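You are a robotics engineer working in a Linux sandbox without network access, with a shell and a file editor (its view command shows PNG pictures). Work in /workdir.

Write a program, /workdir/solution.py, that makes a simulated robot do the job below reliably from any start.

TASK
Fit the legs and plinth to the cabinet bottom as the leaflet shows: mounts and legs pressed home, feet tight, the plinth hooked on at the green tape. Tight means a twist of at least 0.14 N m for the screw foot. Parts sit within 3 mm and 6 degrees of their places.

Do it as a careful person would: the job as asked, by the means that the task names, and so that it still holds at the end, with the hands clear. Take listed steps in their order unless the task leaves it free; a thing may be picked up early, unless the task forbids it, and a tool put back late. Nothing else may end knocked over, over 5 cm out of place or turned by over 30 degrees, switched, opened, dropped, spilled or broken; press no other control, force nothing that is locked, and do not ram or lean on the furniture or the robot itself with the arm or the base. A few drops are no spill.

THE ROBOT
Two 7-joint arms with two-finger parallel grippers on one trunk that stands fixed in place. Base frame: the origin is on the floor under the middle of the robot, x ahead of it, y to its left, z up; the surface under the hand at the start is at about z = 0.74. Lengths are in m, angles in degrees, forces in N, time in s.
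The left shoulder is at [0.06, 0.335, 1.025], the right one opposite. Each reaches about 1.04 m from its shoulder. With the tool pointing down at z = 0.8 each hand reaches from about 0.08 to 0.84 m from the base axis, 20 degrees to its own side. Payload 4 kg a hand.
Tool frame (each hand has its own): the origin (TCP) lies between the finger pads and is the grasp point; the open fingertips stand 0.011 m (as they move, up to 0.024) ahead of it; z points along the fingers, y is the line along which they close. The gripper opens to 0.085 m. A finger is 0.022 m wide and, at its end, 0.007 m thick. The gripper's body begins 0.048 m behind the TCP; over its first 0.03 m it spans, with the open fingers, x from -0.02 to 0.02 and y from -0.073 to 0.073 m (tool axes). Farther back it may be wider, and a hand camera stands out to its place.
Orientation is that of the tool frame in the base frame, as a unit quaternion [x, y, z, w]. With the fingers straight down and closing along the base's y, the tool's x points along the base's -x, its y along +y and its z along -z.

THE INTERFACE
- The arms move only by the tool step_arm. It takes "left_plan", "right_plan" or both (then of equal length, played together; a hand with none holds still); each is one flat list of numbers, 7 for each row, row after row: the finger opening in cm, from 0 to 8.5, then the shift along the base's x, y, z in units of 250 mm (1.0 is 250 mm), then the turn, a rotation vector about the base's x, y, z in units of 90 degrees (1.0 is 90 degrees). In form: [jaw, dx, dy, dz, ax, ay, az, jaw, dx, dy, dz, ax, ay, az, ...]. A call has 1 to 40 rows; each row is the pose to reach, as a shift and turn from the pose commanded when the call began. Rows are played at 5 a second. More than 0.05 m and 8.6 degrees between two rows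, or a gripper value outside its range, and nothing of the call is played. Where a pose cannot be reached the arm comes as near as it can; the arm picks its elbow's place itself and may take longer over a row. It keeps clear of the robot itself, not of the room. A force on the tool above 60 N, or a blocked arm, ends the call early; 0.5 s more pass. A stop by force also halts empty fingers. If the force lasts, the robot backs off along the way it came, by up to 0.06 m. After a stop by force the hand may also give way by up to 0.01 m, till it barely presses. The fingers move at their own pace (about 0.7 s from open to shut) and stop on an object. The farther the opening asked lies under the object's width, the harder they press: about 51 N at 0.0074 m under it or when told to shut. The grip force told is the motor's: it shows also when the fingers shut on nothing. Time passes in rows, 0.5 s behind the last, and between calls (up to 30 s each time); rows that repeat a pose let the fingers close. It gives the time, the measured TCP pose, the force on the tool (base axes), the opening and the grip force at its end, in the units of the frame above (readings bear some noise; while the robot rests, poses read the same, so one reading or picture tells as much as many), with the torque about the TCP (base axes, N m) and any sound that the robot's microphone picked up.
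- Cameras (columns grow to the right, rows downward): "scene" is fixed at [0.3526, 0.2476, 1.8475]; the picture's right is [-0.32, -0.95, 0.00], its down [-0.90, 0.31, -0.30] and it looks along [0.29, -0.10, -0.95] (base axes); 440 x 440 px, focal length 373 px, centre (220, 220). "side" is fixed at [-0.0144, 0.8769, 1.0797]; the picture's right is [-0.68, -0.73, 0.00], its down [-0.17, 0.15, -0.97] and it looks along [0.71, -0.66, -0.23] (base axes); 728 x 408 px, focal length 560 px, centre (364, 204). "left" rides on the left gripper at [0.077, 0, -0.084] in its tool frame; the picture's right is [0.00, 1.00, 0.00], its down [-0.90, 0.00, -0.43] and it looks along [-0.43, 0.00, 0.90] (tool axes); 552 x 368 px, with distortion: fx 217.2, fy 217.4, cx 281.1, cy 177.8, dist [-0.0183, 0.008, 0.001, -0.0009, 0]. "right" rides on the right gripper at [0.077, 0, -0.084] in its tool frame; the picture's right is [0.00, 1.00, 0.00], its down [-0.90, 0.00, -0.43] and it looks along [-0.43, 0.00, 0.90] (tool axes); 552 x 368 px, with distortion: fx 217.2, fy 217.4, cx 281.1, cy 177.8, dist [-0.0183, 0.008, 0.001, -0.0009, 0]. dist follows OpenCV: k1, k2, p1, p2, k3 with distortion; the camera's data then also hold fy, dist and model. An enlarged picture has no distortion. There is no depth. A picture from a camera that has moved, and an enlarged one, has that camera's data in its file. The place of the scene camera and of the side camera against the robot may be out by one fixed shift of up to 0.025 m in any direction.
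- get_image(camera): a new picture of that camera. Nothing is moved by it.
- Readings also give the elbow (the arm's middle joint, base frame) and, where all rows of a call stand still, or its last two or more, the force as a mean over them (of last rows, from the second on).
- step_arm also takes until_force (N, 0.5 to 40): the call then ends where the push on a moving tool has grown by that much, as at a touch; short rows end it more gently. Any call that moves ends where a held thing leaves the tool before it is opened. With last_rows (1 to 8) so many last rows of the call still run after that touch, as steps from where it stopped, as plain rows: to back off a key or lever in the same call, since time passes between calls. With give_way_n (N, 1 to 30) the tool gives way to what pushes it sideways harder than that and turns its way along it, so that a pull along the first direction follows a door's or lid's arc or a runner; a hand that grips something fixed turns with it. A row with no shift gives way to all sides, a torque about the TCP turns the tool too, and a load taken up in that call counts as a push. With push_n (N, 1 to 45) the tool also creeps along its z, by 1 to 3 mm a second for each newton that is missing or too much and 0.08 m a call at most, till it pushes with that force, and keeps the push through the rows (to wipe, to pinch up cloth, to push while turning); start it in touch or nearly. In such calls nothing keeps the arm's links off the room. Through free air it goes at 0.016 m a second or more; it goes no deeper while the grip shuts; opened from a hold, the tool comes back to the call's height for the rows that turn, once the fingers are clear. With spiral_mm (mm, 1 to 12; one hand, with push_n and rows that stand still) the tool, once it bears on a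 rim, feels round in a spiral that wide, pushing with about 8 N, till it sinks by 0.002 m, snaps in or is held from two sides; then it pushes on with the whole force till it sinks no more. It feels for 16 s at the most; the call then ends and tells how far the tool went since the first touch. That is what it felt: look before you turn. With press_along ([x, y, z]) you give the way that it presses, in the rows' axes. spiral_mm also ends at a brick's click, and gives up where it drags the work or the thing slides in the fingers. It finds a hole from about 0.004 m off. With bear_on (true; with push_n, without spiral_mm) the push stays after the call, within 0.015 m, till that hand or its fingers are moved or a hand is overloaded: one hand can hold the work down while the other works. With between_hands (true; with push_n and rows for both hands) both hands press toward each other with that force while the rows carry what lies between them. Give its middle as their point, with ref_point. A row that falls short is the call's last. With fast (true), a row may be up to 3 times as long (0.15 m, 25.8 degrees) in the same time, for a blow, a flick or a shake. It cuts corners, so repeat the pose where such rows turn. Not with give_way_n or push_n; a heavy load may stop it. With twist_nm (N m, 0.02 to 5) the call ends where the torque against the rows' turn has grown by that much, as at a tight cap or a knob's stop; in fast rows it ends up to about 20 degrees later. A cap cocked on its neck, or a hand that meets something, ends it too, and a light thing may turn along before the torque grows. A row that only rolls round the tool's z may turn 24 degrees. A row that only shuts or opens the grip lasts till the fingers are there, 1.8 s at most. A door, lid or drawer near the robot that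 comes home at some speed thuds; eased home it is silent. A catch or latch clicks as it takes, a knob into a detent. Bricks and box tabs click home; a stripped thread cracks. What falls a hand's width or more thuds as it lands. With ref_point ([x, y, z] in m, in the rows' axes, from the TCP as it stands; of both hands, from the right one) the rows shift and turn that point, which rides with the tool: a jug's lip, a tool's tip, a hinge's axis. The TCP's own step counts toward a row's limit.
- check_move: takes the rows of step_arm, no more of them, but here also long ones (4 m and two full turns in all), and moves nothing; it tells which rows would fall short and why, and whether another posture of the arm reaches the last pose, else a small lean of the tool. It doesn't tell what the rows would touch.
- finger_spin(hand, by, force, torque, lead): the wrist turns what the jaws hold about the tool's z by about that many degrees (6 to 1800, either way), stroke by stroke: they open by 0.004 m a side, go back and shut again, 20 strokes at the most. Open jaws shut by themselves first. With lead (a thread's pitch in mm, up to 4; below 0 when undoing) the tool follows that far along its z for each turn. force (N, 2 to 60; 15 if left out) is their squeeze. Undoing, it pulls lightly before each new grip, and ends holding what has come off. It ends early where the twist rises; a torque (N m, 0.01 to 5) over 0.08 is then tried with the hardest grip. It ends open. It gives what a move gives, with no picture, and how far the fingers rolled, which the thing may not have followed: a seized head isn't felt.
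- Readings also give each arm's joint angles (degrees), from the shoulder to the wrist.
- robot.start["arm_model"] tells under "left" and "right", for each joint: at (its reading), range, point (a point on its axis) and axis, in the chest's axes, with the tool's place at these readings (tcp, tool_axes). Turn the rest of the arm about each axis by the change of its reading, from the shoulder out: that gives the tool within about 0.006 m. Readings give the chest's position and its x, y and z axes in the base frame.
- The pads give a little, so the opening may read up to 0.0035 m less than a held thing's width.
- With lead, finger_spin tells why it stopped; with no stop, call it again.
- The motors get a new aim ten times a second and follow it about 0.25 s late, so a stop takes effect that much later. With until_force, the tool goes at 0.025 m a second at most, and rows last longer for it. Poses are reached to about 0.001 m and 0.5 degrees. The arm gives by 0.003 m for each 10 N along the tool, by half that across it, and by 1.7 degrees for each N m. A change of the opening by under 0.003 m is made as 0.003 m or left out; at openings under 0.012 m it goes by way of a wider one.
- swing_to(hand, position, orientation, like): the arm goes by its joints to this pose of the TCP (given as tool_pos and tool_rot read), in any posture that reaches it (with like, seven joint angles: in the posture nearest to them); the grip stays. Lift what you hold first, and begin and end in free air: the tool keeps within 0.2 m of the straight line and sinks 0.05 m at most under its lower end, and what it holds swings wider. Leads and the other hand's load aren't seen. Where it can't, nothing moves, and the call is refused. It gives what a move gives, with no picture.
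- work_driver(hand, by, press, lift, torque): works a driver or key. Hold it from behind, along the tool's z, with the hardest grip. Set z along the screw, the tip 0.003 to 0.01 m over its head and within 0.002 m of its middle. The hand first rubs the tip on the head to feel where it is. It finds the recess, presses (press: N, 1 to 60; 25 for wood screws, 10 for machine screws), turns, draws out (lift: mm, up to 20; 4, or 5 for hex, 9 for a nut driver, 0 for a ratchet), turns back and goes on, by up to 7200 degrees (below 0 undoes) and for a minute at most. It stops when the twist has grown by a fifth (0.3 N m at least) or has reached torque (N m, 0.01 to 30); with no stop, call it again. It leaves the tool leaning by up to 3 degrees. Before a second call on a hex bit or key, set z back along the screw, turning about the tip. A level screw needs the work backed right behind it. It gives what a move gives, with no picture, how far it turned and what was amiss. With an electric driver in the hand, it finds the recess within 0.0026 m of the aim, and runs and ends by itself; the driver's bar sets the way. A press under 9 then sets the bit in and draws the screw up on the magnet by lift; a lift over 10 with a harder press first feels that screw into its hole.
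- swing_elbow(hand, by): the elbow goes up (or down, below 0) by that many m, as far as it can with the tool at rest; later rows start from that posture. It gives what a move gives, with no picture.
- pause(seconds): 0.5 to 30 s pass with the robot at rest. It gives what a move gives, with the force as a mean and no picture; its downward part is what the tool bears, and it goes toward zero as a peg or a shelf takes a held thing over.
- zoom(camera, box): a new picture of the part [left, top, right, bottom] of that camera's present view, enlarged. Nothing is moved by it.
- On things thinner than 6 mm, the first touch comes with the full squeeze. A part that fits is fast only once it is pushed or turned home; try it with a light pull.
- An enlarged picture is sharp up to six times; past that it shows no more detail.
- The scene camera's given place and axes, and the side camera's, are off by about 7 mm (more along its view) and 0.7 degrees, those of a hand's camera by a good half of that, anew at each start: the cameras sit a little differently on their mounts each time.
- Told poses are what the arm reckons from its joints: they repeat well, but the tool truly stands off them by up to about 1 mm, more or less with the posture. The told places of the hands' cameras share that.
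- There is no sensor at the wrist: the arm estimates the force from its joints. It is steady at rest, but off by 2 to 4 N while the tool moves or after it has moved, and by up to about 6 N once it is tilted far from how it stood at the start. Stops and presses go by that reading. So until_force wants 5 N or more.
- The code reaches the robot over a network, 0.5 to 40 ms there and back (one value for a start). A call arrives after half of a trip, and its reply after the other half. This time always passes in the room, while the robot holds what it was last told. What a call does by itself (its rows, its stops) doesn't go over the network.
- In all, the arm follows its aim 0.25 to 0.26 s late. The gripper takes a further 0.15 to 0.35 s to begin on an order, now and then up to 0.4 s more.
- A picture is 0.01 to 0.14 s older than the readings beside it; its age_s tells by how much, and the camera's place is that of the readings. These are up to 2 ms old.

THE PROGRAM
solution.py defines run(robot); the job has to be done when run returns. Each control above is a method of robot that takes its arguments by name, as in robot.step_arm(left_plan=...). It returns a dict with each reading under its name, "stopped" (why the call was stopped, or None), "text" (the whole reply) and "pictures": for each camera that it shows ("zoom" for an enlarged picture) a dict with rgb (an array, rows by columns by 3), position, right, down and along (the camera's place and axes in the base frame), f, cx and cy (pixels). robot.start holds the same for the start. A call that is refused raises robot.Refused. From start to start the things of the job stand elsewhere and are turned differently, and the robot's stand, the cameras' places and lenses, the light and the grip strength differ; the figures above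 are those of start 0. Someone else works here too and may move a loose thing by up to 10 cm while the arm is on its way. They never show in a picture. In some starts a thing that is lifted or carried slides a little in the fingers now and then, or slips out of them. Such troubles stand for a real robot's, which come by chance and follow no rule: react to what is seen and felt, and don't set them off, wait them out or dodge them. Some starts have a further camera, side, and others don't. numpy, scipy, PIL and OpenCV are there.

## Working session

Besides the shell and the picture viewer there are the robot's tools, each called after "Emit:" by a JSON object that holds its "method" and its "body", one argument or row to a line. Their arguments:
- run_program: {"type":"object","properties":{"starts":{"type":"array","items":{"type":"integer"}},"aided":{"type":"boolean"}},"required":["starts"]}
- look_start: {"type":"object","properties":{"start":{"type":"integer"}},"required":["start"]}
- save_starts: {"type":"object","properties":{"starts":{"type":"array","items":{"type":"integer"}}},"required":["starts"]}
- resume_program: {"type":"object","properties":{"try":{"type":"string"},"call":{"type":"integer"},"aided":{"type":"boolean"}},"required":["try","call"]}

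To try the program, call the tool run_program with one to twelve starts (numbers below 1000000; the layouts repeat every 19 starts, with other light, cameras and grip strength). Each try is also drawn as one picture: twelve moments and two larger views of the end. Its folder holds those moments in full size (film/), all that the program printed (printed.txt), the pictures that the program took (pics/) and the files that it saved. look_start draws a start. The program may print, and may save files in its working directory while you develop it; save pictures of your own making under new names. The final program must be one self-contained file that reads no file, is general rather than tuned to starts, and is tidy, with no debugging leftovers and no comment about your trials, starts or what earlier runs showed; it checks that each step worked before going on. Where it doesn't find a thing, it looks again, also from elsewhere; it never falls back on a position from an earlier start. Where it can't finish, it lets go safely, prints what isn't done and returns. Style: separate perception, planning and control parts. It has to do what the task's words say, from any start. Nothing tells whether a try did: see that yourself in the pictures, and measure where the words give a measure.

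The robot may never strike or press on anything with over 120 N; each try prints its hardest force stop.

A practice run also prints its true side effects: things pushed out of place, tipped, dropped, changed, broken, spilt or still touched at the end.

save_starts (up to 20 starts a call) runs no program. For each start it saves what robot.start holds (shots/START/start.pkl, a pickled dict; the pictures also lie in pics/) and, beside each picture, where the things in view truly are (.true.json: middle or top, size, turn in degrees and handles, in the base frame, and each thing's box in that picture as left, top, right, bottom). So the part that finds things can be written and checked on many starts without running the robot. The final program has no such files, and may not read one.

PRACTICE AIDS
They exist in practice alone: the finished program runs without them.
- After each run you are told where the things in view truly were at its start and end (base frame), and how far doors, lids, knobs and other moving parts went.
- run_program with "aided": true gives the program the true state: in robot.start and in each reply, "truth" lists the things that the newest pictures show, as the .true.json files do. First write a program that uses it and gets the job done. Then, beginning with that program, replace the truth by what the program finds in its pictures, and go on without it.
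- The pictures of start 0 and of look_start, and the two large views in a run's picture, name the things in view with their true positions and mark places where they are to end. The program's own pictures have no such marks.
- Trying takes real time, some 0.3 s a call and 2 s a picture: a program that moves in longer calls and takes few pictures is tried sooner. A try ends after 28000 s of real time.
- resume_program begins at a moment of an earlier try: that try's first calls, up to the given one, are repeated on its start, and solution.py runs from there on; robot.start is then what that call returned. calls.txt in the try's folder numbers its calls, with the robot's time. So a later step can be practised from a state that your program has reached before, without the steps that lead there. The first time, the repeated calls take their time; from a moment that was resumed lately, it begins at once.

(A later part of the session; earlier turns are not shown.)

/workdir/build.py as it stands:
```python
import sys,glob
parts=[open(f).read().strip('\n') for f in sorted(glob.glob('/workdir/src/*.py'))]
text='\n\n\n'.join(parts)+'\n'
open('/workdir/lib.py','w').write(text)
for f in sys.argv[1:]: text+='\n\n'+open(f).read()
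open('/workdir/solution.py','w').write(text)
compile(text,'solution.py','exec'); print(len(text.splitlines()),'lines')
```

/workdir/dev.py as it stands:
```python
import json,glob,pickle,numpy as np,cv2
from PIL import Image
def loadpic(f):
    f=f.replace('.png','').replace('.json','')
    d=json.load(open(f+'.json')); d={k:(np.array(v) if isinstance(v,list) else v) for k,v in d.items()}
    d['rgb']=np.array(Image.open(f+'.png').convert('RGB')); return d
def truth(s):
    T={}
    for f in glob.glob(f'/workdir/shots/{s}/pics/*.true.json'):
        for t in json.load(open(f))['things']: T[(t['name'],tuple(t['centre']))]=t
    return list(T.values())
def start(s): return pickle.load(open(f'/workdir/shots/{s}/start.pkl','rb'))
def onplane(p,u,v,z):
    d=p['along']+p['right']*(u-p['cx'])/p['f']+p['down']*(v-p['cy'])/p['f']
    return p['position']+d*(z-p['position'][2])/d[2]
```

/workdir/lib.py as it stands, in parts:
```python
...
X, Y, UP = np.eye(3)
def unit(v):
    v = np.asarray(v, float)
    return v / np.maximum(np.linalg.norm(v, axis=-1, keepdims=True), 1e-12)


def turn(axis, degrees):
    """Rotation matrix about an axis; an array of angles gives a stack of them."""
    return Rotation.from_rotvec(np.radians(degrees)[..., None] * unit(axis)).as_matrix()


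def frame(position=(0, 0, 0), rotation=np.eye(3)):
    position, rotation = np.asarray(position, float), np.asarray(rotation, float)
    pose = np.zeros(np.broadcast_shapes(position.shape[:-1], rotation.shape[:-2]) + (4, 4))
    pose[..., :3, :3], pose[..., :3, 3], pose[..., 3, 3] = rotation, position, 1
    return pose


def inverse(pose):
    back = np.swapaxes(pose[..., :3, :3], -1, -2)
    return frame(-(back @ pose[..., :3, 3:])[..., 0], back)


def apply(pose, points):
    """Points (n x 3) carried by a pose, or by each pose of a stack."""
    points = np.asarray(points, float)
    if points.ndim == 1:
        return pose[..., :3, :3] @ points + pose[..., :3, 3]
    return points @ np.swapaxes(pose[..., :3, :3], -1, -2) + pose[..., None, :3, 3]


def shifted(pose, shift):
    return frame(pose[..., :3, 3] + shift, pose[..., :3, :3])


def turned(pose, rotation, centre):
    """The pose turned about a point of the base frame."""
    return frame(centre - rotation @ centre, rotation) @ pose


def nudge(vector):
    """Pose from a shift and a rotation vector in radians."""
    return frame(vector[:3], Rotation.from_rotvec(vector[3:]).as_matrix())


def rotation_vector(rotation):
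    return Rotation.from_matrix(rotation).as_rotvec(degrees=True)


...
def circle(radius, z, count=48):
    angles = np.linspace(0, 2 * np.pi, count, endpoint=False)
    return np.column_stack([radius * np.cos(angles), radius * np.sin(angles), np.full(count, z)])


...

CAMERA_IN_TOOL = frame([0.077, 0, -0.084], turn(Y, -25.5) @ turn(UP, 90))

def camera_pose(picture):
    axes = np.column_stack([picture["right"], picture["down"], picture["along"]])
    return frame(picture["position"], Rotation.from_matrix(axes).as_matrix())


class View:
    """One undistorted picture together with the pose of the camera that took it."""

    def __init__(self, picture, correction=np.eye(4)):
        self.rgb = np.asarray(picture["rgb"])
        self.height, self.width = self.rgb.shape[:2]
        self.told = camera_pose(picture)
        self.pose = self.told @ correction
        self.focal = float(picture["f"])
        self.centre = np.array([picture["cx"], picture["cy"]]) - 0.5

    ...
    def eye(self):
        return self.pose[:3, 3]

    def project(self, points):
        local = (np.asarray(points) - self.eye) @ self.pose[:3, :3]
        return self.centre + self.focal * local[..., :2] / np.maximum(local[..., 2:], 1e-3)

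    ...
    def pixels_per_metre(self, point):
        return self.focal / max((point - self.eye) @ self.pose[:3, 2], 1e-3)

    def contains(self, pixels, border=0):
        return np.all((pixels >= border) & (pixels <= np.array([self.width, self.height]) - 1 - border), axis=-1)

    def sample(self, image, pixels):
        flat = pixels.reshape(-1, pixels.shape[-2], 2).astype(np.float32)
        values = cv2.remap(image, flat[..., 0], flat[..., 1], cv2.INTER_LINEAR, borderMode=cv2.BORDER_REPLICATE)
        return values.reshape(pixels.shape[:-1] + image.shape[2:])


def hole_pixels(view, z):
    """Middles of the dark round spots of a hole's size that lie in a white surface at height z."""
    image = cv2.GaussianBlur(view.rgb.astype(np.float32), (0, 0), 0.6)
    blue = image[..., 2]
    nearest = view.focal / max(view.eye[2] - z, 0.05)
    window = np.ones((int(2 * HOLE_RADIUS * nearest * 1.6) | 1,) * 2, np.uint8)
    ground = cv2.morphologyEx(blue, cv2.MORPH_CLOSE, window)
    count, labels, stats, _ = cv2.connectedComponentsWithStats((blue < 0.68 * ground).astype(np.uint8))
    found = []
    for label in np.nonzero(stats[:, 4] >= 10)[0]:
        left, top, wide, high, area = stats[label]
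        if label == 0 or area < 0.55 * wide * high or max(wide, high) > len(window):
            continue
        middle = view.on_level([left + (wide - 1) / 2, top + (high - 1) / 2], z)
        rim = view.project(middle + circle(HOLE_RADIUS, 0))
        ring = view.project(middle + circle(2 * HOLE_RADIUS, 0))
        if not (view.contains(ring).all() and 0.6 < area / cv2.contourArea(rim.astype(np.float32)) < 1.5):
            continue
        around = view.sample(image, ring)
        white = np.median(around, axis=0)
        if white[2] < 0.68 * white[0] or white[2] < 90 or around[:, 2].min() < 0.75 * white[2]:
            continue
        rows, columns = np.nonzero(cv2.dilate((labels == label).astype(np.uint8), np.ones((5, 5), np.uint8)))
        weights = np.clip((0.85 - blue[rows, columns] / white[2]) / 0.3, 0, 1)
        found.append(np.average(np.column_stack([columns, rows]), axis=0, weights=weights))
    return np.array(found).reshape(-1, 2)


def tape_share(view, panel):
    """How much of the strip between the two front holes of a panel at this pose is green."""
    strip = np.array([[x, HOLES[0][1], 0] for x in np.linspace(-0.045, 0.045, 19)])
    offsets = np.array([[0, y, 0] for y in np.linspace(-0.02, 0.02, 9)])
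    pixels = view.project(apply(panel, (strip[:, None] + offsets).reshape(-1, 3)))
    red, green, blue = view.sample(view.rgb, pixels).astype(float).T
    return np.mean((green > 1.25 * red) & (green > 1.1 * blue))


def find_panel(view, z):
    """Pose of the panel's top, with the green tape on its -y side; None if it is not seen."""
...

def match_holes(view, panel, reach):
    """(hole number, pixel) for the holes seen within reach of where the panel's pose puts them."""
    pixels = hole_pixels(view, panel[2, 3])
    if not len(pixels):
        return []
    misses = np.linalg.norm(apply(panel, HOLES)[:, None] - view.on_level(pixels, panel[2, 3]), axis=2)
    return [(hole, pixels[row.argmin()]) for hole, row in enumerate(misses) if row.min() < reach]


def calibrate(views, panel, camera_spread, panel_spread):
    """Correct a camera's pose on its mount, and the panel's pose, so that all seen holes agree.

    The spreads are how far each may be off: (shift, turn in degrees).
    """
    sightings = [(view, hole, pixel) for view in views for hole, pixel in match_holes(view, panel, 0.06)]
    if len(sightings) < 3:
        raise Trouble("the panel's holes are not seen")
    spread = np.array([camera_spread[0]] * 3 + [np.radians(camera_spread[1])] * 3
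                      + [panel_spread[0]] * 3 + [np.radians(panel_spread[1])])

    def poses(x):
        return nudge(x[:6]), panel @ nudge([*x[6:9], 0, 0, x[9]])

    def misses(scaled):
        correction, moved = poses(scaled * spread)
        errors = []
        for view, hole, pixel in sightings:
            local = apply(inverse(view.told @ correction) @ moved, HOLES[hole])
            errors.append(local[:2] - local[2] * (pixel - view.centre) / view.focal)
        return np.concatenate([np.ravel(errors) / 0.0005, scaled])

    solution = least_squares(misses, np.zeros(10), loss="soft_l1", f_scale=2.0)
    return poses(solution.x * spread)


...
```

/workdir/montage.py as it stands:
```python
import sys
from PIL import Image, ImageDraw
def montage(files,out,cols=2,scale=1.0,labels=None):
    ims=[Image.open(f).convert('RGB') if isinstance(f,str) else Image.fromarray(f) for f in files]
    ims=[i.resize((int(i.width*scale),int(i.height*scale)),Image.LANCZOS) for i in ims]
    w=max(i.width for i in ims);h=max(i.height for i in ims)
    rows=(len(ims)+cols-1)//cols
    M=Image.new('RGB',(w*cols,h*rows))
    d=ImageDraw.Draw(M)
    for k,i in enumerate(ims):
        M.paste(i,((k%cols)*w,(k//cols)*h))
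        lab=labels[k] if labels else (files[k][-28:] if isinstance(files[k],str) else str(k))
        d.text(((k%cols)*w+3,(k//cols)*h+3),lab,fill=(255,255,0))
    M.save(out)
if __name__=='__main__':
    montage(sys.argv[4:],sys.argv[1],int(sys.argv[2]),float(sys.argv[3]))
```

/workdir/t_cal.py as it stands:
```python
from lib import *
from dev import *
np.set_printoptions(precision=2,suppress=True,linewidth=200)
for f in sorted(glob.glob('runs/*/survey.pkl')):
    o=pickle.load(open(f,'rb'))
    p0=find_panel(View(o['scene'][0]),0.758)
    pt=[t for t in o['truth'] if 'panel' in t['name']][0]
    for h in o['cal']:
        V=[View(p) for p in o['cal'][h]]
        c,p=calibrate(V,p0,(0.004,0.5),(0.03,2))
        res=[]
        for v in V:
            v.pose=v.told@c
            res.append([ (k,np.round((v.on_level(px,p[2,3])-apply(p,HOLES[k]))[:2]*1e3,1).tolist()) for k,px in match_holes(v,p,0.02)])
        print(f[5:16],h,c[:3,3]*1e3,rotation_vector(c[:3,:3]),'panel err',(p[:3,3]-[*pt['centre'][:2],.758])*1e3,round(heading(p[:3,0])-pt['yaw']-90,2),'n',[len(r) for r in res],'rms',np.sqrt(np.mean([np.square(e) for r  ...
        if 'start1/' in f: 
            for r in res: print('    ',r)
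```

View /workdir/view/a.png

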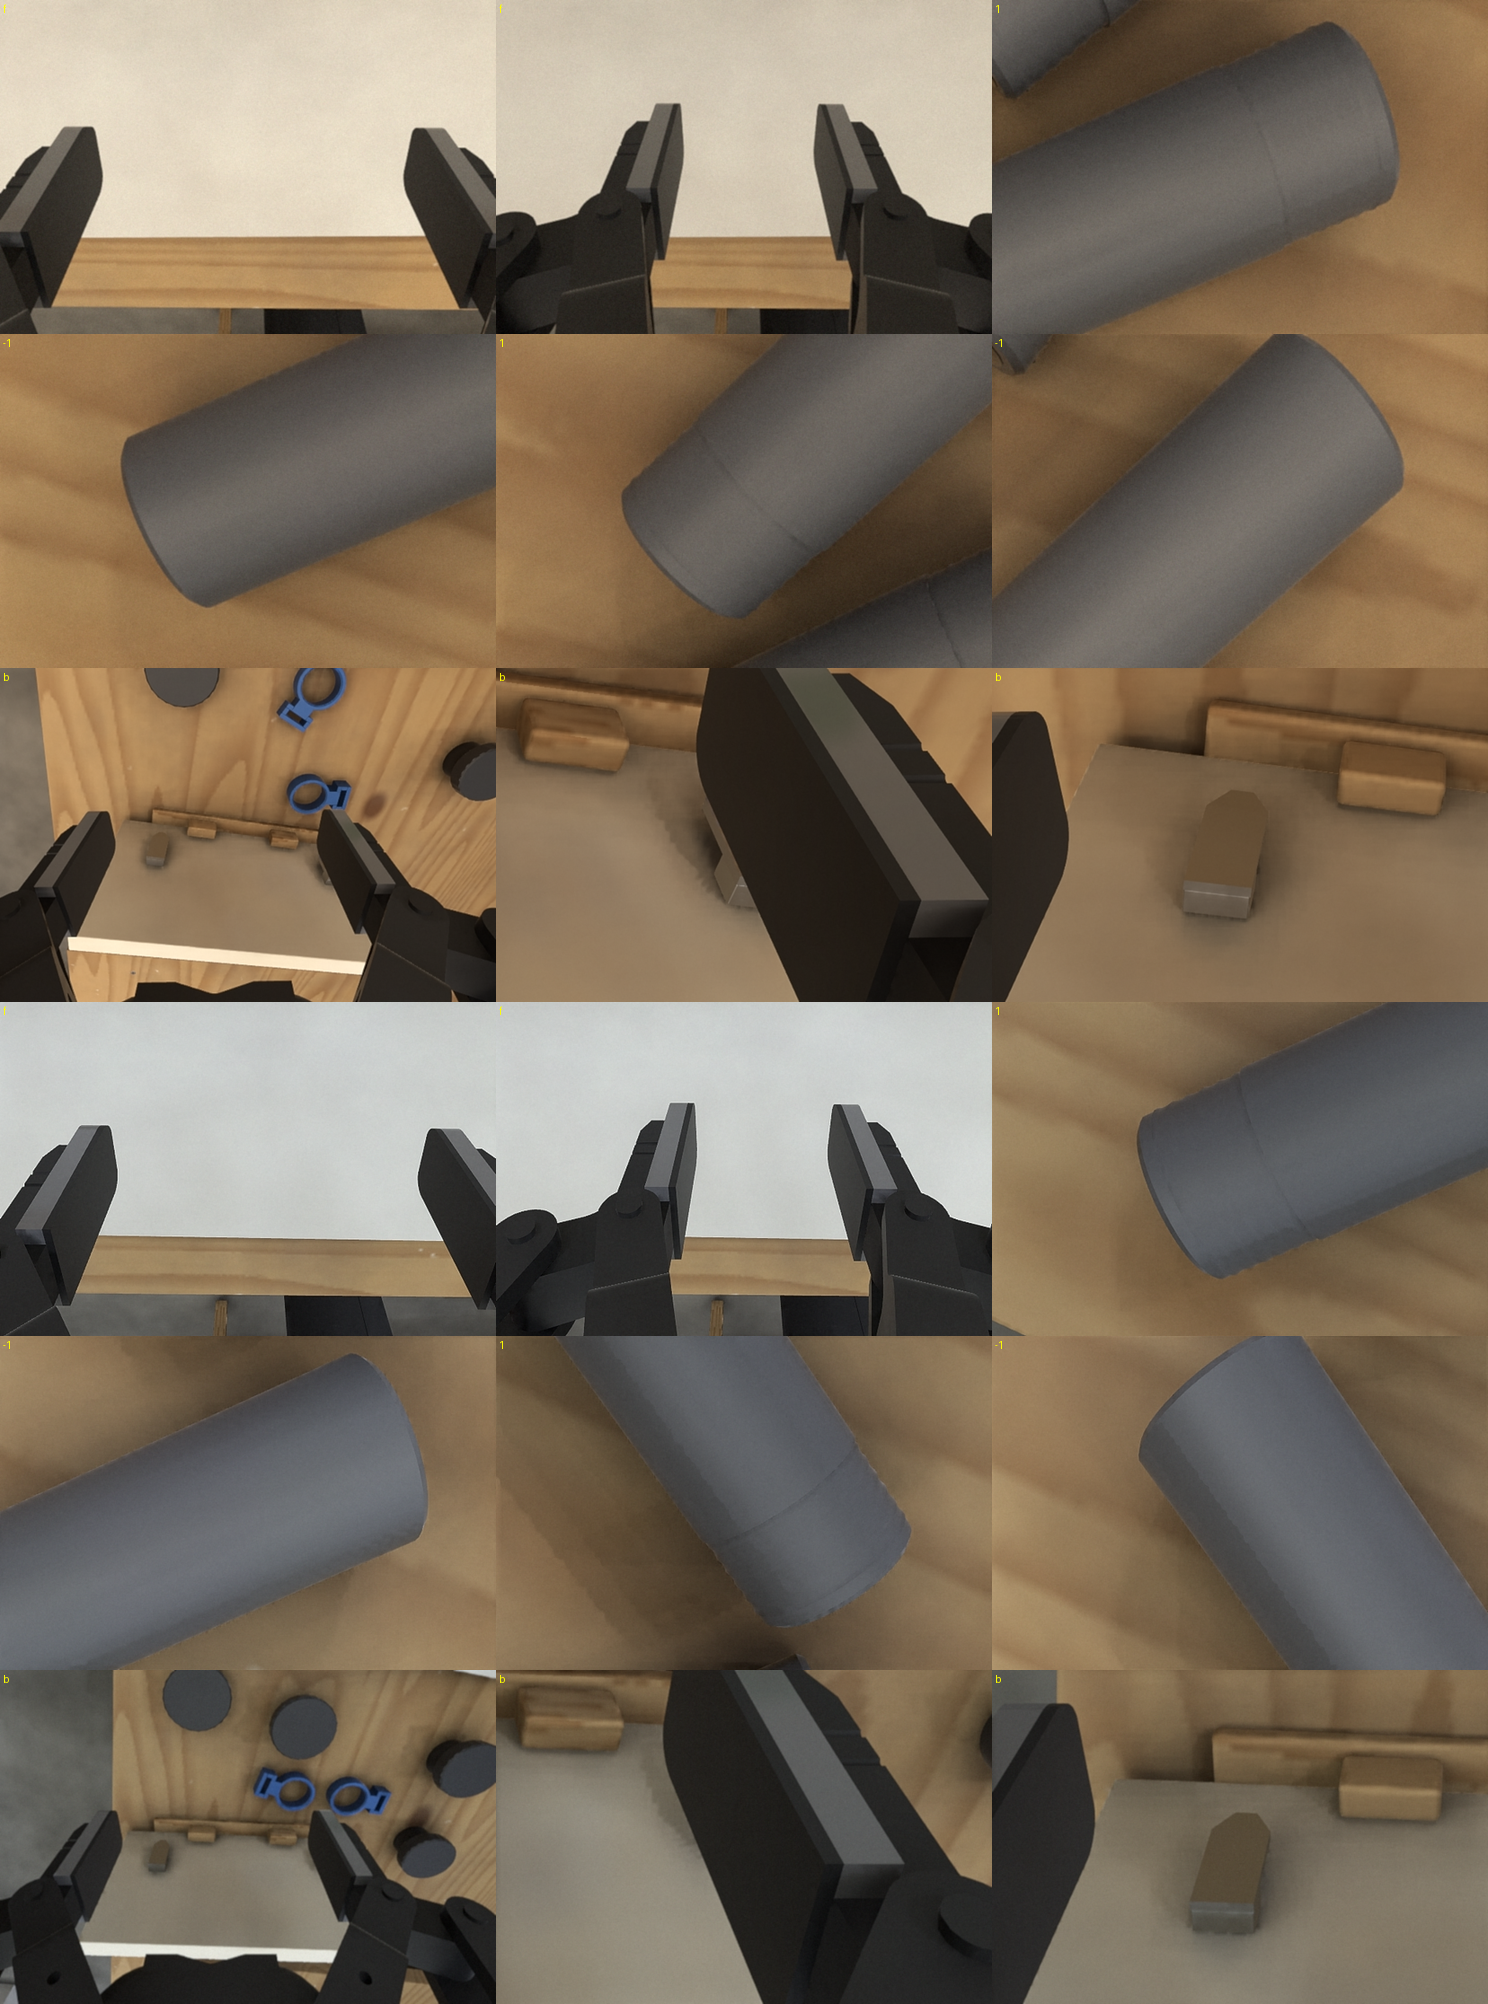

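```bash
cd /workdir
cat > src/15_parts.py <<'EOF'
class Cylinder:
    """An upright cylinder on the z axis, with its rims bevelled."""

    def __init__(self, radius, bottom, top, bevel=0.0):
        self.radius, self.bottom, self.top = radius, bottom, top
        self.vertices = np.vstack([circle(radius - bevel, bottom), circle(radius, bottom + bevel),
                                   circle(radius, top - bevel), circle(radius - bevel, top)])
        levels = np.linspace(bottom, top, int((top - bottom) / 0.015) + 2)
        self.skin = np.vstack([circle(radius, z, 12) for z in levels])

    def distance(self, points):
        side = np.hypot(points[..., 0], points[..., 1]) - self.radius
        end = np.maximum(self.bottom - points[..., 2], points[..., 2] - self.top)
        return np.hypot(np.maximum(side, 0), np.maximum(end, 0)) + np.minimum(np.maximum(side, end), 0)


class Box:
    """A box along the axes, from one corner to the opposite one."""

    def __init__(self, low, high, spacing=0.02):
        self.low, self.high = np.minimum(low, high), np.maximum(low, high)
        self.vertices = np.array(list(itertools.product(*zip(self.low, self.high))))
        ticks = [np.linspace(a, b, int((b - a) / spacing) + 2) for a, b in zip(self.low, self.high)]
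        grid = np.array(list(itertools.product(*ticks)))
        self.skin = grid[self.distance(grid) > -1e-9]

    def distance(self, points):
        beyond = np.maximum(self.low - points, points - self.high)
        return np.linalg.norm(np.maximum(beyond, 0), axis=-1) + np.minimum(beyond.max(axis=-1), 0)


HOLES = np.array([[-0.085, -0.155, 0], [0.085, -0.155, 0], [-0.085, 0.155, 0], [0.085, 0.155, 0]])
HOLE_RADIUS = 0.0077
EOF
cat > src/25_outline.py <<'EOF'
def ramp(value, low, high):
    return np.clip((value - low) / (high - low), 0, 1)


def warmth(colour):
    return np.log((colour[..., 0] + 6) / (colour[..., 2] + 6))


def greyness(colour):
    """How much a colour is that of the dark grey parts, from 0 to 1."""
    green = np.log((colour[..., 1] + 6) / (colour[..., ::2].mean(axis=-1) + 6))
    return (ramp(warmth(colour), 0.42, 0.2) * ramp(warmth(colour), -0.55, -0.38)
            * ramp(colour.mean(axis=-1), 175, 145) * ramp(green, 0.22, 0.12))


def blueness(colour):
    return ramp(warmth(colour), -0.25, -0.5)


def grey_edge(inside, outside):
    whiter = ramp(outside.mean(axis=-1), 95, 130) * ramp(outside.mean(axis=-1) / (inside.mean(axis=-1) + 6), 1.3, 1.7)
    return greyness(inside) * np.maximum(ramp(warmth(outside) - warmth(inside), 0.12, 0.35), whiter)


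def blue_edge(inside, outside):
    return ramp(warmth(inside), -0.1, -0.35) * ramp(warmth(outside) - warmth(inside), 0.15, 0.45) * (1 - blueness(outside))


def bright_edge(inside, outside):
    return ramp(inside[..., 2], 100, 150) * ramp(inside[..., 2] / (outside[..., 2] + 6), 1.1, 1.35)


def hull_of(pixels):
    return cv2.convexHull(pixels.astype(np.float32), returnPoints=False)[:, 0]


def outline(view, pieces, pose, count=140):
    """Points on the silhouette of convex pieces (own frame), with outward normals in the picture."""
    hulls = []
    for vertices in pieces:
        pixels = view.project(apply(pose, vertices))
        order = hull_of(pixels)
        step = np.roll(pixels[order], -1, axis=0) - pixels[order]
        hulls.append((vertices[order], pixels[order], step, unit(step[:, ::-1] * [1, -1])))
    spacing = sum(np.linalg.norm(hull[2], axis=1).sum() for hull in hulls) / count
    points, normals = [], []
    for index, (corners, _, step, normal) in enumerate(hulls):
        lengths = np.concatenate([[0], np.cumsum(np.linalg.norm(step, axis=1))])
        stations = np.interp(np.arange(spacing / 2, lengths[-1], spacing), lengths, np.arange(len(lengths)))
        side = np.minimum(stations.astype(int), len(step) - 1)
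        own = corners[side] + (stations - side)[:, None] * (np.roll(corners, -1, axis=0) - corners)[side]
        pixels, free = view.project(apply(pose, own)), np.ones(len(own), bool)
        for other, (_, starts, _, outward) in enumerate(hulls):
            if other != index:
                free &= (pixels @ outward.T - np.sum(starts * outward, axis=1)).max(axis=1) > 1.0
        points.append(own[free])
        normals.append(normal[side][free])
    return np.vstack(points), np.vstack(normals)


def find_edges(view, pixels, normals, reach, edge_test):
    """For each pixel, how far along its normal the best edge lies, and how clear that edge is."""
    offsets = np.arange(-reach - 5, reach + 6)
    profile = view.sample(view.colours, pixels[:, None] + offsets[:, None] * normals[:, None])
    inside = (profile[:, :-10] + profile[:, 1:-9] + profile[:, 2:-8]) / 3
    outside = (profile[:, 10:] + profile[:, 9:-1] + profile[:, 8:-2]) / 3
    change = np.linalg.norm(profile[:, 7:-3] - profile[:, 3:-7], axis=2)
    clarity = edge_test(inside, outside) * ramp(change, 3, 18)
    best = np.argmax(clarity * np.sqrt(change) * (1 - 0.5 * (offsets[5:-5] / reach) ** 2), axis=1)
    rows = np.arange(len(pixels))
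    window = profile[rows[:, None], best[:, None] + np.arange(1, 10)]
    slope = np.einsum("nkc,nc->nk", np.diff(window, axis=1), unit(outside[rows, best] - inside[rows, best]))
    weight = np.maximum(slope - 0.25 * slope.max(axis=1, keepdims=True), 0) + 1e-9
    return offsets[5:-5][best] + weight @ np.arange(-3.5, 4) / weight.sum(axis=1), clarity[rows, best]


@dataclass
class Fit:
    pose: np.ndarray
    support: float
    seen: float


def fit_outline(views, pieces, edge_test, pose, spread, reach):
    """Move a shape until its silhouette lies on the edges in the pictures.

    spread tells how far the pose may be off: three shifts and three turns (degrees) in the base
    frame's axes, about the shape's middle. Edges are first sought within reach (metres).
    support is the share of the unhidden outline that lies on an edge, seen the unhidden share.
    """
    spread = np.concatenate([spread[:3], np.radians(spread[3:])]) + 1e-9
    middle = np.vstack(pieces).mean(axis=0)
    travelled, support, seen = np.zeros(6), 0.0, 0.0
    for share in (1, 1, 0.6, 0.6, 0.35, 0.35, 0.2, 0.1, 0.05):
        normal_matrix, pull = np.diag(1 / spread ** 2), -travelled / spread ** 2
        centre, tally = apply(pose, middle), np.zeros(3)
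        for view in views:
            own, normals = outline(view, pieces, pose)
            points, scale = apply(pose, own), view.pixels_per_metre(centre)
            pixels = view.project(points)
            usable = view.shows(pixels)
            tally += [0, usable.sum(), len(usable)]
            if usable.sum() < 5:
                continue
            points, pixels, normals = points[usable], pixels[usable], normals[usable]
            span = int(np.clip(share * reach * scale, 3, 70))
            offsets, clarity = find_edges(view, pixels, normals, span, edge_test)
            gradient = np.column_stack([np.sum((view.project(points + 1e-5 * axis) - pixels) * normals, axis=1) / 1e-5
                                        for axis in np.eye(3)])
            jacobian = np.hstack([gradient, np.cross(points - centre, gradient)])
            weights = clarity / (1 + (offsets / (0.35 * span)) ** 2) ** (1 if share > 0.5 else 2) / (1 + 0.05 * span) ** 2
            normal_matrix += jacobian.T @ (jacobian * weights[:, None])
            pull += jacobian.T @ (weights * offsets)
            tally[0] += np.sum((clarity > 0.25) & (abs(offsets) < max(1.5, 0.0006 * scale)))
        step = np.linalg.solve(normal_matrix, pull)
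        travelled += step
        pose = shifted(turned(pose, nudge(step)[:3, :3], centre), step[:3])
        support, seen = tally[0] / max(tally[1], 1), tally[1] / max(tally[2], 1)
    return Fit(pose, support, seen)
EOF
python3 - <<'EOF'
s=open('/workdir/src/20_camera.py').read()
s=s.replace('''    def __init__(self, picture, correction=np.eye(4)):
        self.rgb = np.asarray(picture["rgb"])
        self.height, self.width = self.rgb.shape[:2]
''','''    def __init__(self, picture, correction=np.eye(4), balance=(1, 1, 1)):
        self.colours = cv2.GaussianBlur(np.asarray(picture["rgb"], np.float32), (0, 0), 0.7) * np.float32(balance)
        self.height, self.width = self.colours.shape[:2]
        self.hidden = np.zeros((self.height, self.width), np.uint8)
''')
s=s.replace('''    def sample(self''','''    def cover(self, pieces, pose):
        """Mask of the pixels that convex pieces at a pose cover."""
        mask = np.zeros_like(self.hidden)
        for vertices in pieces:
            pixels = np.clip(self.project(apply(pose, vertices)), -4000, 4000)
            cv2.fillConvexPoly(mask, np.round(pixels[hull_of(pixels)] * 8).astype(np.int32), 1, shift=3)
        return mask

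    def hide(self, pieces, pose, border=0.0015):
        """Rule out the pixels that these pieces cover, with a border (metres) round them."""
        size = 2 * int(min(border * self.pixels_per_metre(pose[:3, 3]), 15) + 3) + 1
        self.hidden |= cv2.dilate(self.cover(pieces, pose), cv2.getStructuringElement(cv2.MORPH_ELLIPSE, (size, size)))

    def shows(self, pixels):
        return self.contains(pixels, 4) & (self.sample(self.hidden, pixels) == 0)

    def sample(self''')
s=s.replace('''    image = cv2.GaussianBlur(view.rgb.astype(np.float32), (0, 0), 0.6)
    blue = image[..., 2]''','''    blue = np.ascontiguousarray(view.colours[..., 2])''').replace("view.sample(image, ring)","view.sample(view.colours, ring)").replace("view.sample(view.rgb, pixels).astype(float).T","view.sample(view.colours, pixels).T")
s=s.replace('''def match_holes(''','''def white_balance(views, panel):
    """Gains for red, green and blue that make the panel white."""
    spots = apply(panel, [[x, y, 0] for x in np.linspace(-0.11, 0.11, 9) for y in np.linspace(-0.2, 0.2, 15)])
    colours = np.vstack([view.sample(view.colours, view.project(spots))[view.shows(view.project(spots))] for view in views])
    colours = colours[colours.min(axis=1) > 120]
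    unclipped = colours[colours.max(axis=1) < 250]
    white = np.median(unclipped if len(unclipped) > 5 else colours, axis=0) if len(colours) else np.ones(3)
    return white.mean() / white


def match_holes(''')
open('/workdir/src/20_camera.py','w').write(s)
EOF
python3 build.py; cat > t_fing.py <<'EOF'
from lib import *
from dev import *
from montage import montage
np.set_printoptions(precision=2,suppress=True,linewidth=200)
def pad(x,g,sign):
    t,gap,th,hw,r=x
    prof=[(s*(hw-r+r*np.cos(a)),t-r+r*np.sin(a)) for s in(1,-1) for a in np.linspace(0,np.pi/2,7)]+[(hw,t-.0375),(-hw,t-.0375)]
    return np.array([[px,sign*y,pz] for px,pz in prof for y in (g/2+gap,g/2+gap+th)])
D=[]
for f in sorted(glob.glob('runs/006*/survey.pkl')):
    o=pickle.load(open(f,'rb')); p0=find_panel(View(o['scene'][0]),0.758)
    pt=[t for t in o['truth'] if 'panel' in t['name']][0]; pT=frame([*pt['centre'][:2],.758],turn(UP,pt['yaw']+90))
    for h in o['cal']:
        V=[View(p) for p in o['cal'][h]]
        c,p=calibrate(V,pT,(0.004,0.5),(0.0005,2)); bal=white_balance(V,p)
        F=[x for x in o['fing'] if x[0]==h]
        if F: D.append((c,[(x[1],View(x[3],c,bal)) for x in F]))
        print(f[5:16],h,bal,[x[1] for x in F],[(inverse(x[2])@camera_pose(x[3]))[:3,3]*1e3 for x in F][:1],[rotation_vector((inverse(CAMERA_IN_TOOL)@inverse(x[2])@camera_pose(x[3]))[:3,:3]) for x in F][:1])
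x=np.array([0.011,0.022,0,0.0075,0.011,0.004]); sh=np.zeros((len(D),3))
def pts(x,j,g,sign):
    return pad([x[j],*x[2:]],g,sign)
ims=[]
for it,reach in enumerate((25,15,8,5,3,3)):
    rows=[];rhs=[]
    for d,(c,F) in enumerate(D):
        for j,(g,v) in enumerate(F):
            T=v.told@inverse(CAMERA_IN_TOOL)
            for sign in(1,-1):
                P=pts(x,j,g,sign); px=v.project(apply(T,P+sh[d])); o=hull_of(px)
                for a,b in zip(o,np.roll(o,-1)):
                    n=unit((px[b]-px[a])[::-1]*[1,-1]); L=np.linalg.norm(px[b]-px[a])
                    for w in np.arange(0.5,max(L/3,1))/max(L/3,1):
                        q=P[a]*(1-w)+P[b]*w
                        if q[2]<x[j]-(0.005 if abs(q[1])>g/2+0.004 else 0.02): continue
                        u=v.project(apply(T,q+sh[d]))
                        off,cl=find_edges(v,u[None],n[None],reach,grey_edge)
                        if cl[0]<0.5 or not v.contains(u,5): continue
                        row=np.zeros(6+3*len(D))
                        for k in range(6):
                            P2=pts(x+1e-5*np.eye(6)[k],j,g,sign); row[k]=(v.project(apply(T,P2[a]*(1-w)+P2[b]*w+sh[d]))-u)@n/1e-5
                        for k in range(3): row[6+3*d+k]=(v.project(apply(T,q+sh[d]+1e-5*np.eye(3)[k]))-u)@n/1e-5
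                        wt=1/np.sqrt(1+(off[0]/(reach/3))**2); rows.append(row*wt); rhs.append(off[0]*wt)
    print(it,len(rhs),np.std(rhs))
    A=np.vstack([rows,np.hstack([np.zeros((3*len(D),6)),np.eye(3*len(D))/0.001])]); b=np.r_[rhs,-sh.ravel()/0.001]
    s=np.linalg.lstsq(A,b,rcond=None)[0]; x+=s[:6]; sh+=s[6:].reshape(-1,3)
print(x*1e3); print(sh*1e3)
EOF
python3 t_fing.py
```

```text
579 lines
006_start10 left [0.94 0.98 1.09] [0.0852, 0.0399] [array([ 76.27,  -0.74, -84.35])] [array([-0.01,  0.06,  0.15])]
006_start10 right [0.93 0.99 1.09] [0.0852, 0.0399] [array([ 78.  ,   0.06, -84.  ])] [array([ 0.07, -0.11,  0.03])]
006_start13 left [0.95 0.98 1.07] [0.0852, 0.04] [array([ 76.84,   1.04, -84.  ])] [array([-0.04,  0.1 , -0.01])]
006_start13 right [0.97 0.98 1.06] [0.0852, 0.0404] [array([ 76.37,  -0.6 , -84.05])] [array([-0.04,  0.01,  0.02])]
006_start14 left [0.97 1.01 1.02] [0.0852, 0.0405] [array([ 77.37,   0.88, -84.54])] [array([ 0.05, -0.16, -0.01])]
006_start14 right [0.97 1.   1.03] [0.0852, 0.0399] [array([ 76.17,  -0.13, -84.15])] [array([-0.03,  0.01,  0.07])]
006_start16 left [1.01 0.99 1.  ] [0.0852, 0.0404] [array([ 76.43,  -0.97, -84.35])] [array([-0.05,  0.05,  0.02])]
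006_start16 right [1.02 0.99 1.  ] [0.0852, 0.0396] [array([ 77.46,   0.13, -84.11])] [array([ 0.17, -0.03,  0.03])]
006_start17 left [0.97 1.   1.04] [0.0853, 0.0403] [array([ 77.  ,   1.11, -84.3 ])] [array([-0.05, -0.03,  0.01])]
006_start17 right [0.96 0.99 1.05] [0.0853, 0.0403] [array([ 76.27,  -0.68, -84.15])] [array([-0.01, -0.01,  0.06])]
006_start7/ left [1.   0.98 1.03] [0.0853, 0.0403] [array([ 75.9 ,   0.04, -84.6 ])] [array([-0.06, -0.05, -0.02])]
006_start7/ right [0.94 0.98 1.1 ] [0.0853, 0.04] [array([ 77.3 ,  -0.63, -84.6 ])] [array([ 0.11, -0.03,  0.07])]
0 2774 1.251646590573105
1 2662 0.4013581631561845
2 2669 0.35587465482359487
3 2666 0.32088516633271386
4 2662 0.28619430026169823
5 2660 0.28537149230594544
[11.33 22.88  0.08  6.54 10.93  4.9 ]
[[-0.37  0.06  0.56]
 [ 0.89  0.01 -0.56]
 [-0.03 -0.02  0.48]
 [ 0.92  0.23 -1.04]
 [ 0.36 -0.03 -0.46]
 [ 0.08  0.03  0.09]
 [ 0.2   0.34  0.45]
 [ 0.24 -0.11  0.53]
 [ 0.35 -0.14 -0.28]
 [-0.5   0.26  0.11]
 [ 0.17  0.12  0.19]
 [ 0.16  0.05 -0.08]]
```

```bash
cd /workdir; python3 - <<'EOF'
from lib import *
from dev import *
np.set_printoptions(precision=2,suppress=True,linewidth=200)
for s in (0,1,2,7,10,13,14,16):
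    d=start(s); o=''
    for h in('left','right'):
        T=frame(d[h+'_tool_pos'],Rotation.from_quat(d[h+'_tool_rot']).as_matrix())
        m=d['arm_model'][h]
        o+=f" {(inverse(T)@camera_pose(d['pictures'][h]))[:3,3]*1e3} tcp diff {(np.array(m['tcp'])+d['chest position']-T[:3,3])*1e3}"
    print(s,o)
for f in sorted(glob.glob('runs/006*/survey.pkl'))[:3]:
    o=pickle.load(open(f,'rb'))
    print([(inverse(x[2])@camera_pose(x[3]))[:3,3]*1e3 for x in o['fing']])
EOF
```

```text
0  [ 77.4   0.7 -84.2] tcp diff [ 0.1  0.2 -0.1] [ 77.9    0.14 -84.2 ] tcp diff [ 0.   0.1 -0.1]
1  [ 77.7  -0.1 -84.6] tcp diff [ 0.  -0.2 -0.2] [ 78.43  -0.74 -83.96] tcp diff [-0.1 -0.2 -0.2]
2  [ 77.47   0.43 -84.35] tcp diff [ 0.1 -0.2  0.3] [ 77.9   -0.16 -84.2 ] tcp diff [-0.3 -0.2  0.1]
7  [ 77.7    0.11 -84.4 ] tcp diff [ 0.2 -0.4 -0.3] [ 77.6  -0.6 -84.2] tcp diff [-0.1  0.  -0.2]
10  [ 77.53   1.13 -84.46] tcp diff [ 0.1 -0.2 -0. ] [ 78.1    0.16 -84.2 ] tcp diff [-0.2 -0.2  0. ]
13  [ 77.    -0.63 -84.5 ] tcp diff [-0.1  0.  -0.1] [ 76.37  -0.6  -84.15] tcp diff [ 0.1  0.1 -0.4]
14  [ 76.3  -0.6 -84.8] tcp diff [ 0.2 -0.2  0.2] [ 76.2  -0.1 -84.4] tcp diff [-0.1  0.   0. ]
16  [ 77.1    0.55 -84.5 ] tcp diff [-0.1 -0.1  0.1] [ 77.5   0.3 -84.4] tcp diff [-0.1  0.  -0. ]
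[array([ 76.27,  -0.74, -84.35]), array([ 76.27,  -0.64, -84.25]), array([ 78.  ,   0.06, -84.  ]), array([ 78.  ,   0.06, -84.  ])]
[array([ 76.84,   1.04, -84.  ]), array([ 76.84,   0.94, -84.  ]), array([ 76.37,  -0.6 , -84.05]), array([ 76.37,  -0.6 , -84.05])]
[array([ 77.37,   0.88, -84.54]), array([ 77.37,   0.88, -84.54]), array([ 76.17,  -0.13, -84.15]), array([ 76.17,  -0.13, -84.15])]
```

```bash
cd /workdir; cat >> src/15_parts.py <<'EOF'


def fingertip(opening):
    """How far the fingertips stand ahead of the TCP at this opening."""
    return np.sqrt(0.0572 ** 2 - (opening / 2 - 0.006) ** 2) - 0.0329


def prism(section, half_width):
    """Corners of a (y, z) section drawn out along x."""
    return np.array([[x, y, z] for x in (-half_width, half_width) for y, z in section])


def pad_pieces(opening):
    """The two finger pads with their rounded tips, in the tool frame."""
    tip, arc = fingertip(opening), np.linspace(0, np.pi / 2, 6)
    edge = [(0.006 + 0.0049 * np.cos(a), tip - 0.0049 * (1 - np.sin(a))) for a in arc] + [(0.0109, tip - 0.0375)]
    pad = np.array([[side * x, opening / 2 + y, z] for x, z in edge for side in (-1, 1) for y in (0.0001, 0.0066)])
    return [pad, pad * [1, -1, 1]]


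def linkage_pieces(opening):
    """What carries the pads: their backs, the links and the palm, in the tool frame."""
    y, z = opening / 2, fingertip(opening)
    crank_y, crank_z = 0.062 + 0.11 * opening, -0.058 - 0.3 * opening
    back = prism([(y + 0.006, z - 0.006), (y + 0.014, z - 0.009), (y + 0.014, z - 0.04), (y + 0.006, z - 0.04)], 0.008)
    knuckle = prism([(y, z - 0.037), (y + 0.014, z - 0.036), (y + 0.032, z - 0.045), (y + 0.032, z - 0.056),
                     (y, z - 0.05)], 0.015)
    links = prism([(y - 0.001, z - 0.048), (y + 0.032, z - 0.054), (crank_y, crank_z), (crank_y, crank_z - 0.014),
                   (0.04, -0.1), (0.006, -0.088)], 0.02)
    palm = prism([(-0.02, -0.048), (0.02, -0.048), (0.04, -0.085), (0.04, -0.1), (-0.04, -0.1), (-0.04, -0.085)], 0.02)
    return [piece * [1, side, 1] for piece in (back, knuckle, links) for side in (-1, 1)] + [palm]
EOF
sed -i 's/frame(\[0.077, 0, -0.084\]/frame([0.0771, 0, -0.0843]/' src/20_camera.py
python3 - <<'EOF'
s=open('/workdir/src/20_camera.py').read()
s=s.replace('''def calibrate(views, panel, camera_spread, panel_spread):
    """Correct a camera's pose on its mount, and the panel's pose, so that all seen holes agree.

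    The spreads are how far each may be off: (shift, turn in degrees).
    """''','''def calibrate(views, panel, camera_spread, panel_spread, landmarks=()):
    """Correct a camera's pose on its mount, and the panel's pose, so that all seen holes agree.

    The spreads are how far each may be off: (shift, turn in degrees). Landmarks are pairs of
    points: where one should lie in the told camera's frame, and where the camera sees it.
    """''')
s=s.replace('''        return np.concatenate([np.ravel(errors) / 0.0005, scaled])''','''        near = [apply(correction, seen) - due for due, seen in landmarks]
        return np.concatenate([np.ravel(errors) / 0.0005, np.ravel(near) / 0.0001, scaled])''')
open('/workdir/src/20_camera.py','w').write(s)
EOF
cat >> src/25_outline.py <<'EOF'


def fingertip_landmarks(view, opening):
    """The two fingertips as landmarks for calibrate; the picture must show them against the panel."""
    tool = view.told @ inverse(CAMERA_IN_TOOL)
    pose = tool
    for reach, border in ((0.012, 0.0), (0.002, 0.0005)):
        view.hidden[:] = 0
        view.hide(linkage_pieces(opening), pose, border)
        fit = fit_outline([view], pad_pieces(opening), grey_edge, pose, [0.006] * 3 + [0.3] * 3, reach)
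        pose = fit.pose
    if fit.support < 0.7:
        return []
    tips = np.array([[0, side * opening / 2, fingertip(opening) - 0.005] for side in (-1, 1)])
    return list(zip(apply(inverse(CAMERA_IN_TOOL), tips), apply(inverse(view.pose) @ pose, tips)))
EOF
python3 build.py; cat > t_common.py <<'EOF'
from lib import *
from dev import *
from montage import montage
np.set_printoptions(precision=2,suppress=True,linewidth=200)
def survey(f,verbose=False):
    o=pickle.load(open(f,'rb'))
    pt=[t for t in o['truth'] if 'panel' in t['name']][0]; pT=frame([*pt['centre'][:2],.758],turn(UP,pt['yaw']+90))
    o['corr']={};o['bal']={};o['panel']=pT
    for h in o['cal']:
        V=[View(p) for p in o['cal'][h]]
        F=[x for x in o.get('fing',[]) if x[0]==h]
        c,p=calibrate(V,pT,(0.004,0.5),(0.02 if F else 0.0005,2)); bal=white_balance(V,p)
        if F:
            lm=fingertip_landmarks(View(F[1][3],c,bal),F[1][1])
            c,p=calibrate(V,pT,(0.004,0.5),(0.02,2),lm)
            if verbose: print(f[5:16],h,len(lm),(p[:3,3]-pT[:3,3])*1e3,[ (apply(c,b)-a)*1e3 for a,b in fingertip_landmarks(View(F[0][3],c,bal),F[0][1])])
        o['corr'][h]=c;o['bal'][h]=bal
    V=[View(p) for p in o['scene']]
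    p0=find_panel(V[0],0.758); 
    c,_=calibrate(V,p,(0.02,0.5),(0.0002,0.05)); o['corr']['scene']=c
    for v in V: v.pose=v.told@c
    o['bal']['scene']=white_balance(V,p)
    return o
def draw(v,pieces,pose,im=None,col=(255,0,0),count=200):
    if im is None: im=np.clip(v.colours,0,255).astype(np.uint8).copy(); im[v.hidden>0,1]=np.maximum(im[v.hidden>0,1],70)
    for p in v.project(apply(pose,outline(v,pieces,pose,count)[0])): cv2.circle(im,(int(round(p[0])),int(round(p[1]))),0,col,-1)
    return im
EOF
python3 - <<'EOF'
from t_common import *
O=[survey(f,True) for f in sorted(glob.glob('runs/*/survey.pkl'))]
pickle.dump(O,open('O.pkl','wb'))
ims=[]
o=O[4]
for x in o['fing'][:2]:
    v=View(x[3],o['corr'][x[0]]); T=v.told@inverse(CAMERA_IN_TOOL); ims.append(draw(v,pad_pieces(x[1])+linkage_pieces(x[1]),T,count=3000))
def sdf(v,pieces,pose,E):
    d=[]
    for P in pieces:
        px=v.project(apply(pose,P)); o=hull_of(px); st=px[o]; n=unit((np.roll(st,-1,0)-st)[:,::-1]*[1,-1])
        d.append((E@n.T-(st*n).sum(1)).max(1))
    return np.min(d,0)
def dimsfit(data,model,x0,test,sig):
    poses=[fit_outline([v],model(x0),test,T,[.004,.004,.001,1,1,3],0.006).pose for v,T in data]; x=np.array(x0)
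    for it in range(3):
        Es=[]
        for (v,T0),T in zip(data,poses):
            own,n=outline(v,model(x),T,200); px=v.project(apply(T,own)); ok=v.shows(px)
            off,cl=find_edges(v,px[ok],n[ok],int(max(3,v.pixels_per_metre(T[:3,3])*(0.002,0.001,0.0006)[it])),test); Es.append((px[ok]+off[:,None]*n[ok])[cl>0.5])
        rows=[];k=len(x);A=[];b=[]
        for d,((v,T0),T,E) in enumerate(zip(data,poses,Es)):
            r=sdf(v,model(x),T,E); J=np.zeros((len(E),k+6*len(data)))
            for j in range(k): J[:,j]=(sdf(v,model(x+1e-5*np.eye(k)[j]),T,E)-r)/1e-5
            for j in range(6): J[:,k+6*d+j]=(sdf(v,model(x),T@nudge(1e-5*np.eye(6)[j]),E)-r)/1e-5
            w=1/np.sqrt(1+(r/1.0)**2); A.append(J*w[:,None]); b.append(-r*w)
            e=inverse(T0)@T; e=np.r_[e[:3,3],np.radians(rotation_vector(e[:3,:3]))]
            P=np.zeros((6,J.shape[1])); P[:,k+6*d:k+6*d+6]=np.diag(1/np.array(sig)); A.append(P); b.append(-e/sig)
        P=np.zeros((k,J.shape[1])); P[:,:k]=np.eye(k)/0.002; A.append(P); b.append((x0-x)/0.002)
        s=np.linalg.lstsq(np.vstack(A),np.concatenate(b),rcond=None)[0]; x=x+s[:k]; poses=[T@nudge(s[k+6*d:k+6*d+6]) for d,T in enumerate(poses)]
    print(x*1e3,len(data),np.std(np.concatenate(b)),'mean local shift',np.mean([(inverse(T0)@T)[:3,3] for (v,T0),T in zip(data,poses)],0)*1e3)
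    return x,poses
def gather(name,posef,minpx=900):
    out=[]
    for o in O[3:]:
        pics=[(h,p) for h in o['cal'] for p in o['cal'][h]]+[(c[0],c[-1]) for c in o['close']+o.get('ends',[])+o.get('board',[])]
        for h,p in pics:
            v=None
            for t in o['truth']:
                if t['name']!=name: continue
                T=posef(t)
                if T is None: continue
                if v is None:
                    v=View(p,o['corr'][h],o['bal'][h]); v.hide(pad_pieces(.085)+linkage_pieces(.085),v.told@inverse(CAMERA_IN_TOOL))
                c=np.array(t['centre'])
                if v.contains(v.project(c),0.03*v.pixels_per_metre(c)) and v.pixels_per_metre(c)>minpx and v.shows(v.project(c)[None])[0]: out.append((v,T))
    return out
sig=[.003,.003,.0002,.002,.002,.03]
D=gather('leg mount',lambda t:frame([*t['centre'][:2],.784]) if t['centre'][2]>.762 else None)[:50]
mm=lambda x:[Cylinder(x[0],-x[1],-x[2],abs(x[4])).vertices,Cylinder(x[3],-x[1],0,0.0008).vertices]
x,P=dimsfit(D,mm,[.029,.027,.022,.020,.001],grey_edge,sig); ims+=[draw(D[i][0],mm(x),P[i]) for i in (3,)]
D=gather('screw foot',lambda t:frame([*t['centre'][:2],.74]))[:60]
mm=lambda x:[Cylinder(x[0],x[1],x[2],abs(x[4])).vertices,Cylinder(x[3],0,x[2],0.0005).vertices]
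x,P=dimsfit(D,mm,[.028,.021,.033,.0195,.001],grey_edge,sig)
D=gather('cabinet leg',lambda t:frame(t['centre'],turn(UP,t['yaw'])@turn(Y,90)) if t['tilt']>45 else None)[:50]
mm=lambda x:[Cylinder(x[0],-x[1],x[1],abs(x[2])).vertices]
x,P=dimsfit(D,mm,[.016,.06,.001],grey_edge,[.0002,.003,.003,.03,.002,.03])
D=gather('plinth clip',lambda t:frame([*t['centre'][:2],.74],turn(UP,t['yaw']))@frame([-0.01,0,0]))[:50]
mm=lambda x:[Cylinder(x[0],0,x[1],0.0003).vertices,Box([0,-x[2],0],[x[4],x[2],x[1]]).vertices,Box([x[3],-x[5],0],[x[4],x[5],x[1]]).vertices]
x,P=dimsfit(D,mm,[.020,.014,.008,.028,.04,.013],blue_edge,sig); i=int(np.argmax([v.pixels_per_metre(T[:3,3]) for v,T in D])); ims+=[draw(D[i][0],mm(x),P[i])]
montage(ims,'view/a.png',2,1)
EOF
```

```text
627 lines
006_start10 left 2 [-0.57 -1.66  0.82] [array([-0.01, -0.13, -0.21]), array([-0.01,  0.21, -0.15])]
006_start10 right 2 [-1.22 -1.17 -0.85] [array([-0.02,  0.04, -0.06]), array([-0.02,  0.05, -0.16])]
006_start13 left 2 [ 0.28 -0.76  1.22] [array([-0.01, -0.07, -0.86]), array([-0.01, -0.04, -0.87])]
006_start13 right 2 [-0.58 -1.25 -0.93] [array([-0.01,  0.13,  0.42]), array([-0.01,  0.03,  0.26])]
006_start14 left 2 [ 0.64 -0.97 -0.1 ] [array([-0.01,  0.  , -0.35]), array([-0.01, -0.03, -0.42])]
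006_start14 right 2 [ 1.88 -0.52  0.67] [array([-0.01, -0.01, -0.24]), array([-0.01,  0.09, -0.29])]
006_start16 left 2 [-1.46  1.5   0.62] [array([-0.02, -0.07, -1.02]), array([-0.02,  0.03, -0.94])]
006_start16 right 2 [-1.28  0.85 -1.11] [array([-0.  ,  0.13,  0.53]), array([-0.  ,  0.08,  0.51])]
006_start17 left 2 [0.25 0.2  0.  ] [array([ 0.01, -0.01, -0.04]), array([0.01, 0.09, 0.03])]
006_start17 right 2 [ 1.23 -0.06 -0.67] [array([0.  , 0.11, 1.  ]), array([0.  , 0.17, 1.01])]
006_start7/ left 2 [-1.51  0.14 -0.17] [array([ 0.01,  0.05, -0.01]), array([ 0.01,  0.04, -0.05])]
006_start7/ right 2 [-1.35 -1.72 -0.36] [array([-0.01, -0.08, -0.64]), array([-0.01, -0.02, -0.65])]
[28.96 26.95 21.93 20.5   0.98] 25 0.3298387120590169 mean local shift [-0.15 -0.57 -0.  ]
[28.23 21.22 32.29 20.55  0.73] 60 0.28893278748340384 mean local shift [-0.44 -0.49 -0.  ]
[15.93 59.84  1.14] 19 0.41502723595163504 mean local shift [0.   0.04 0.11]
[20.43 12.88  8.02 26.55 40.01 13.9 ] 38 0.42522501924376077 mean local shift [-0.25 -0.24  0.  ]
```

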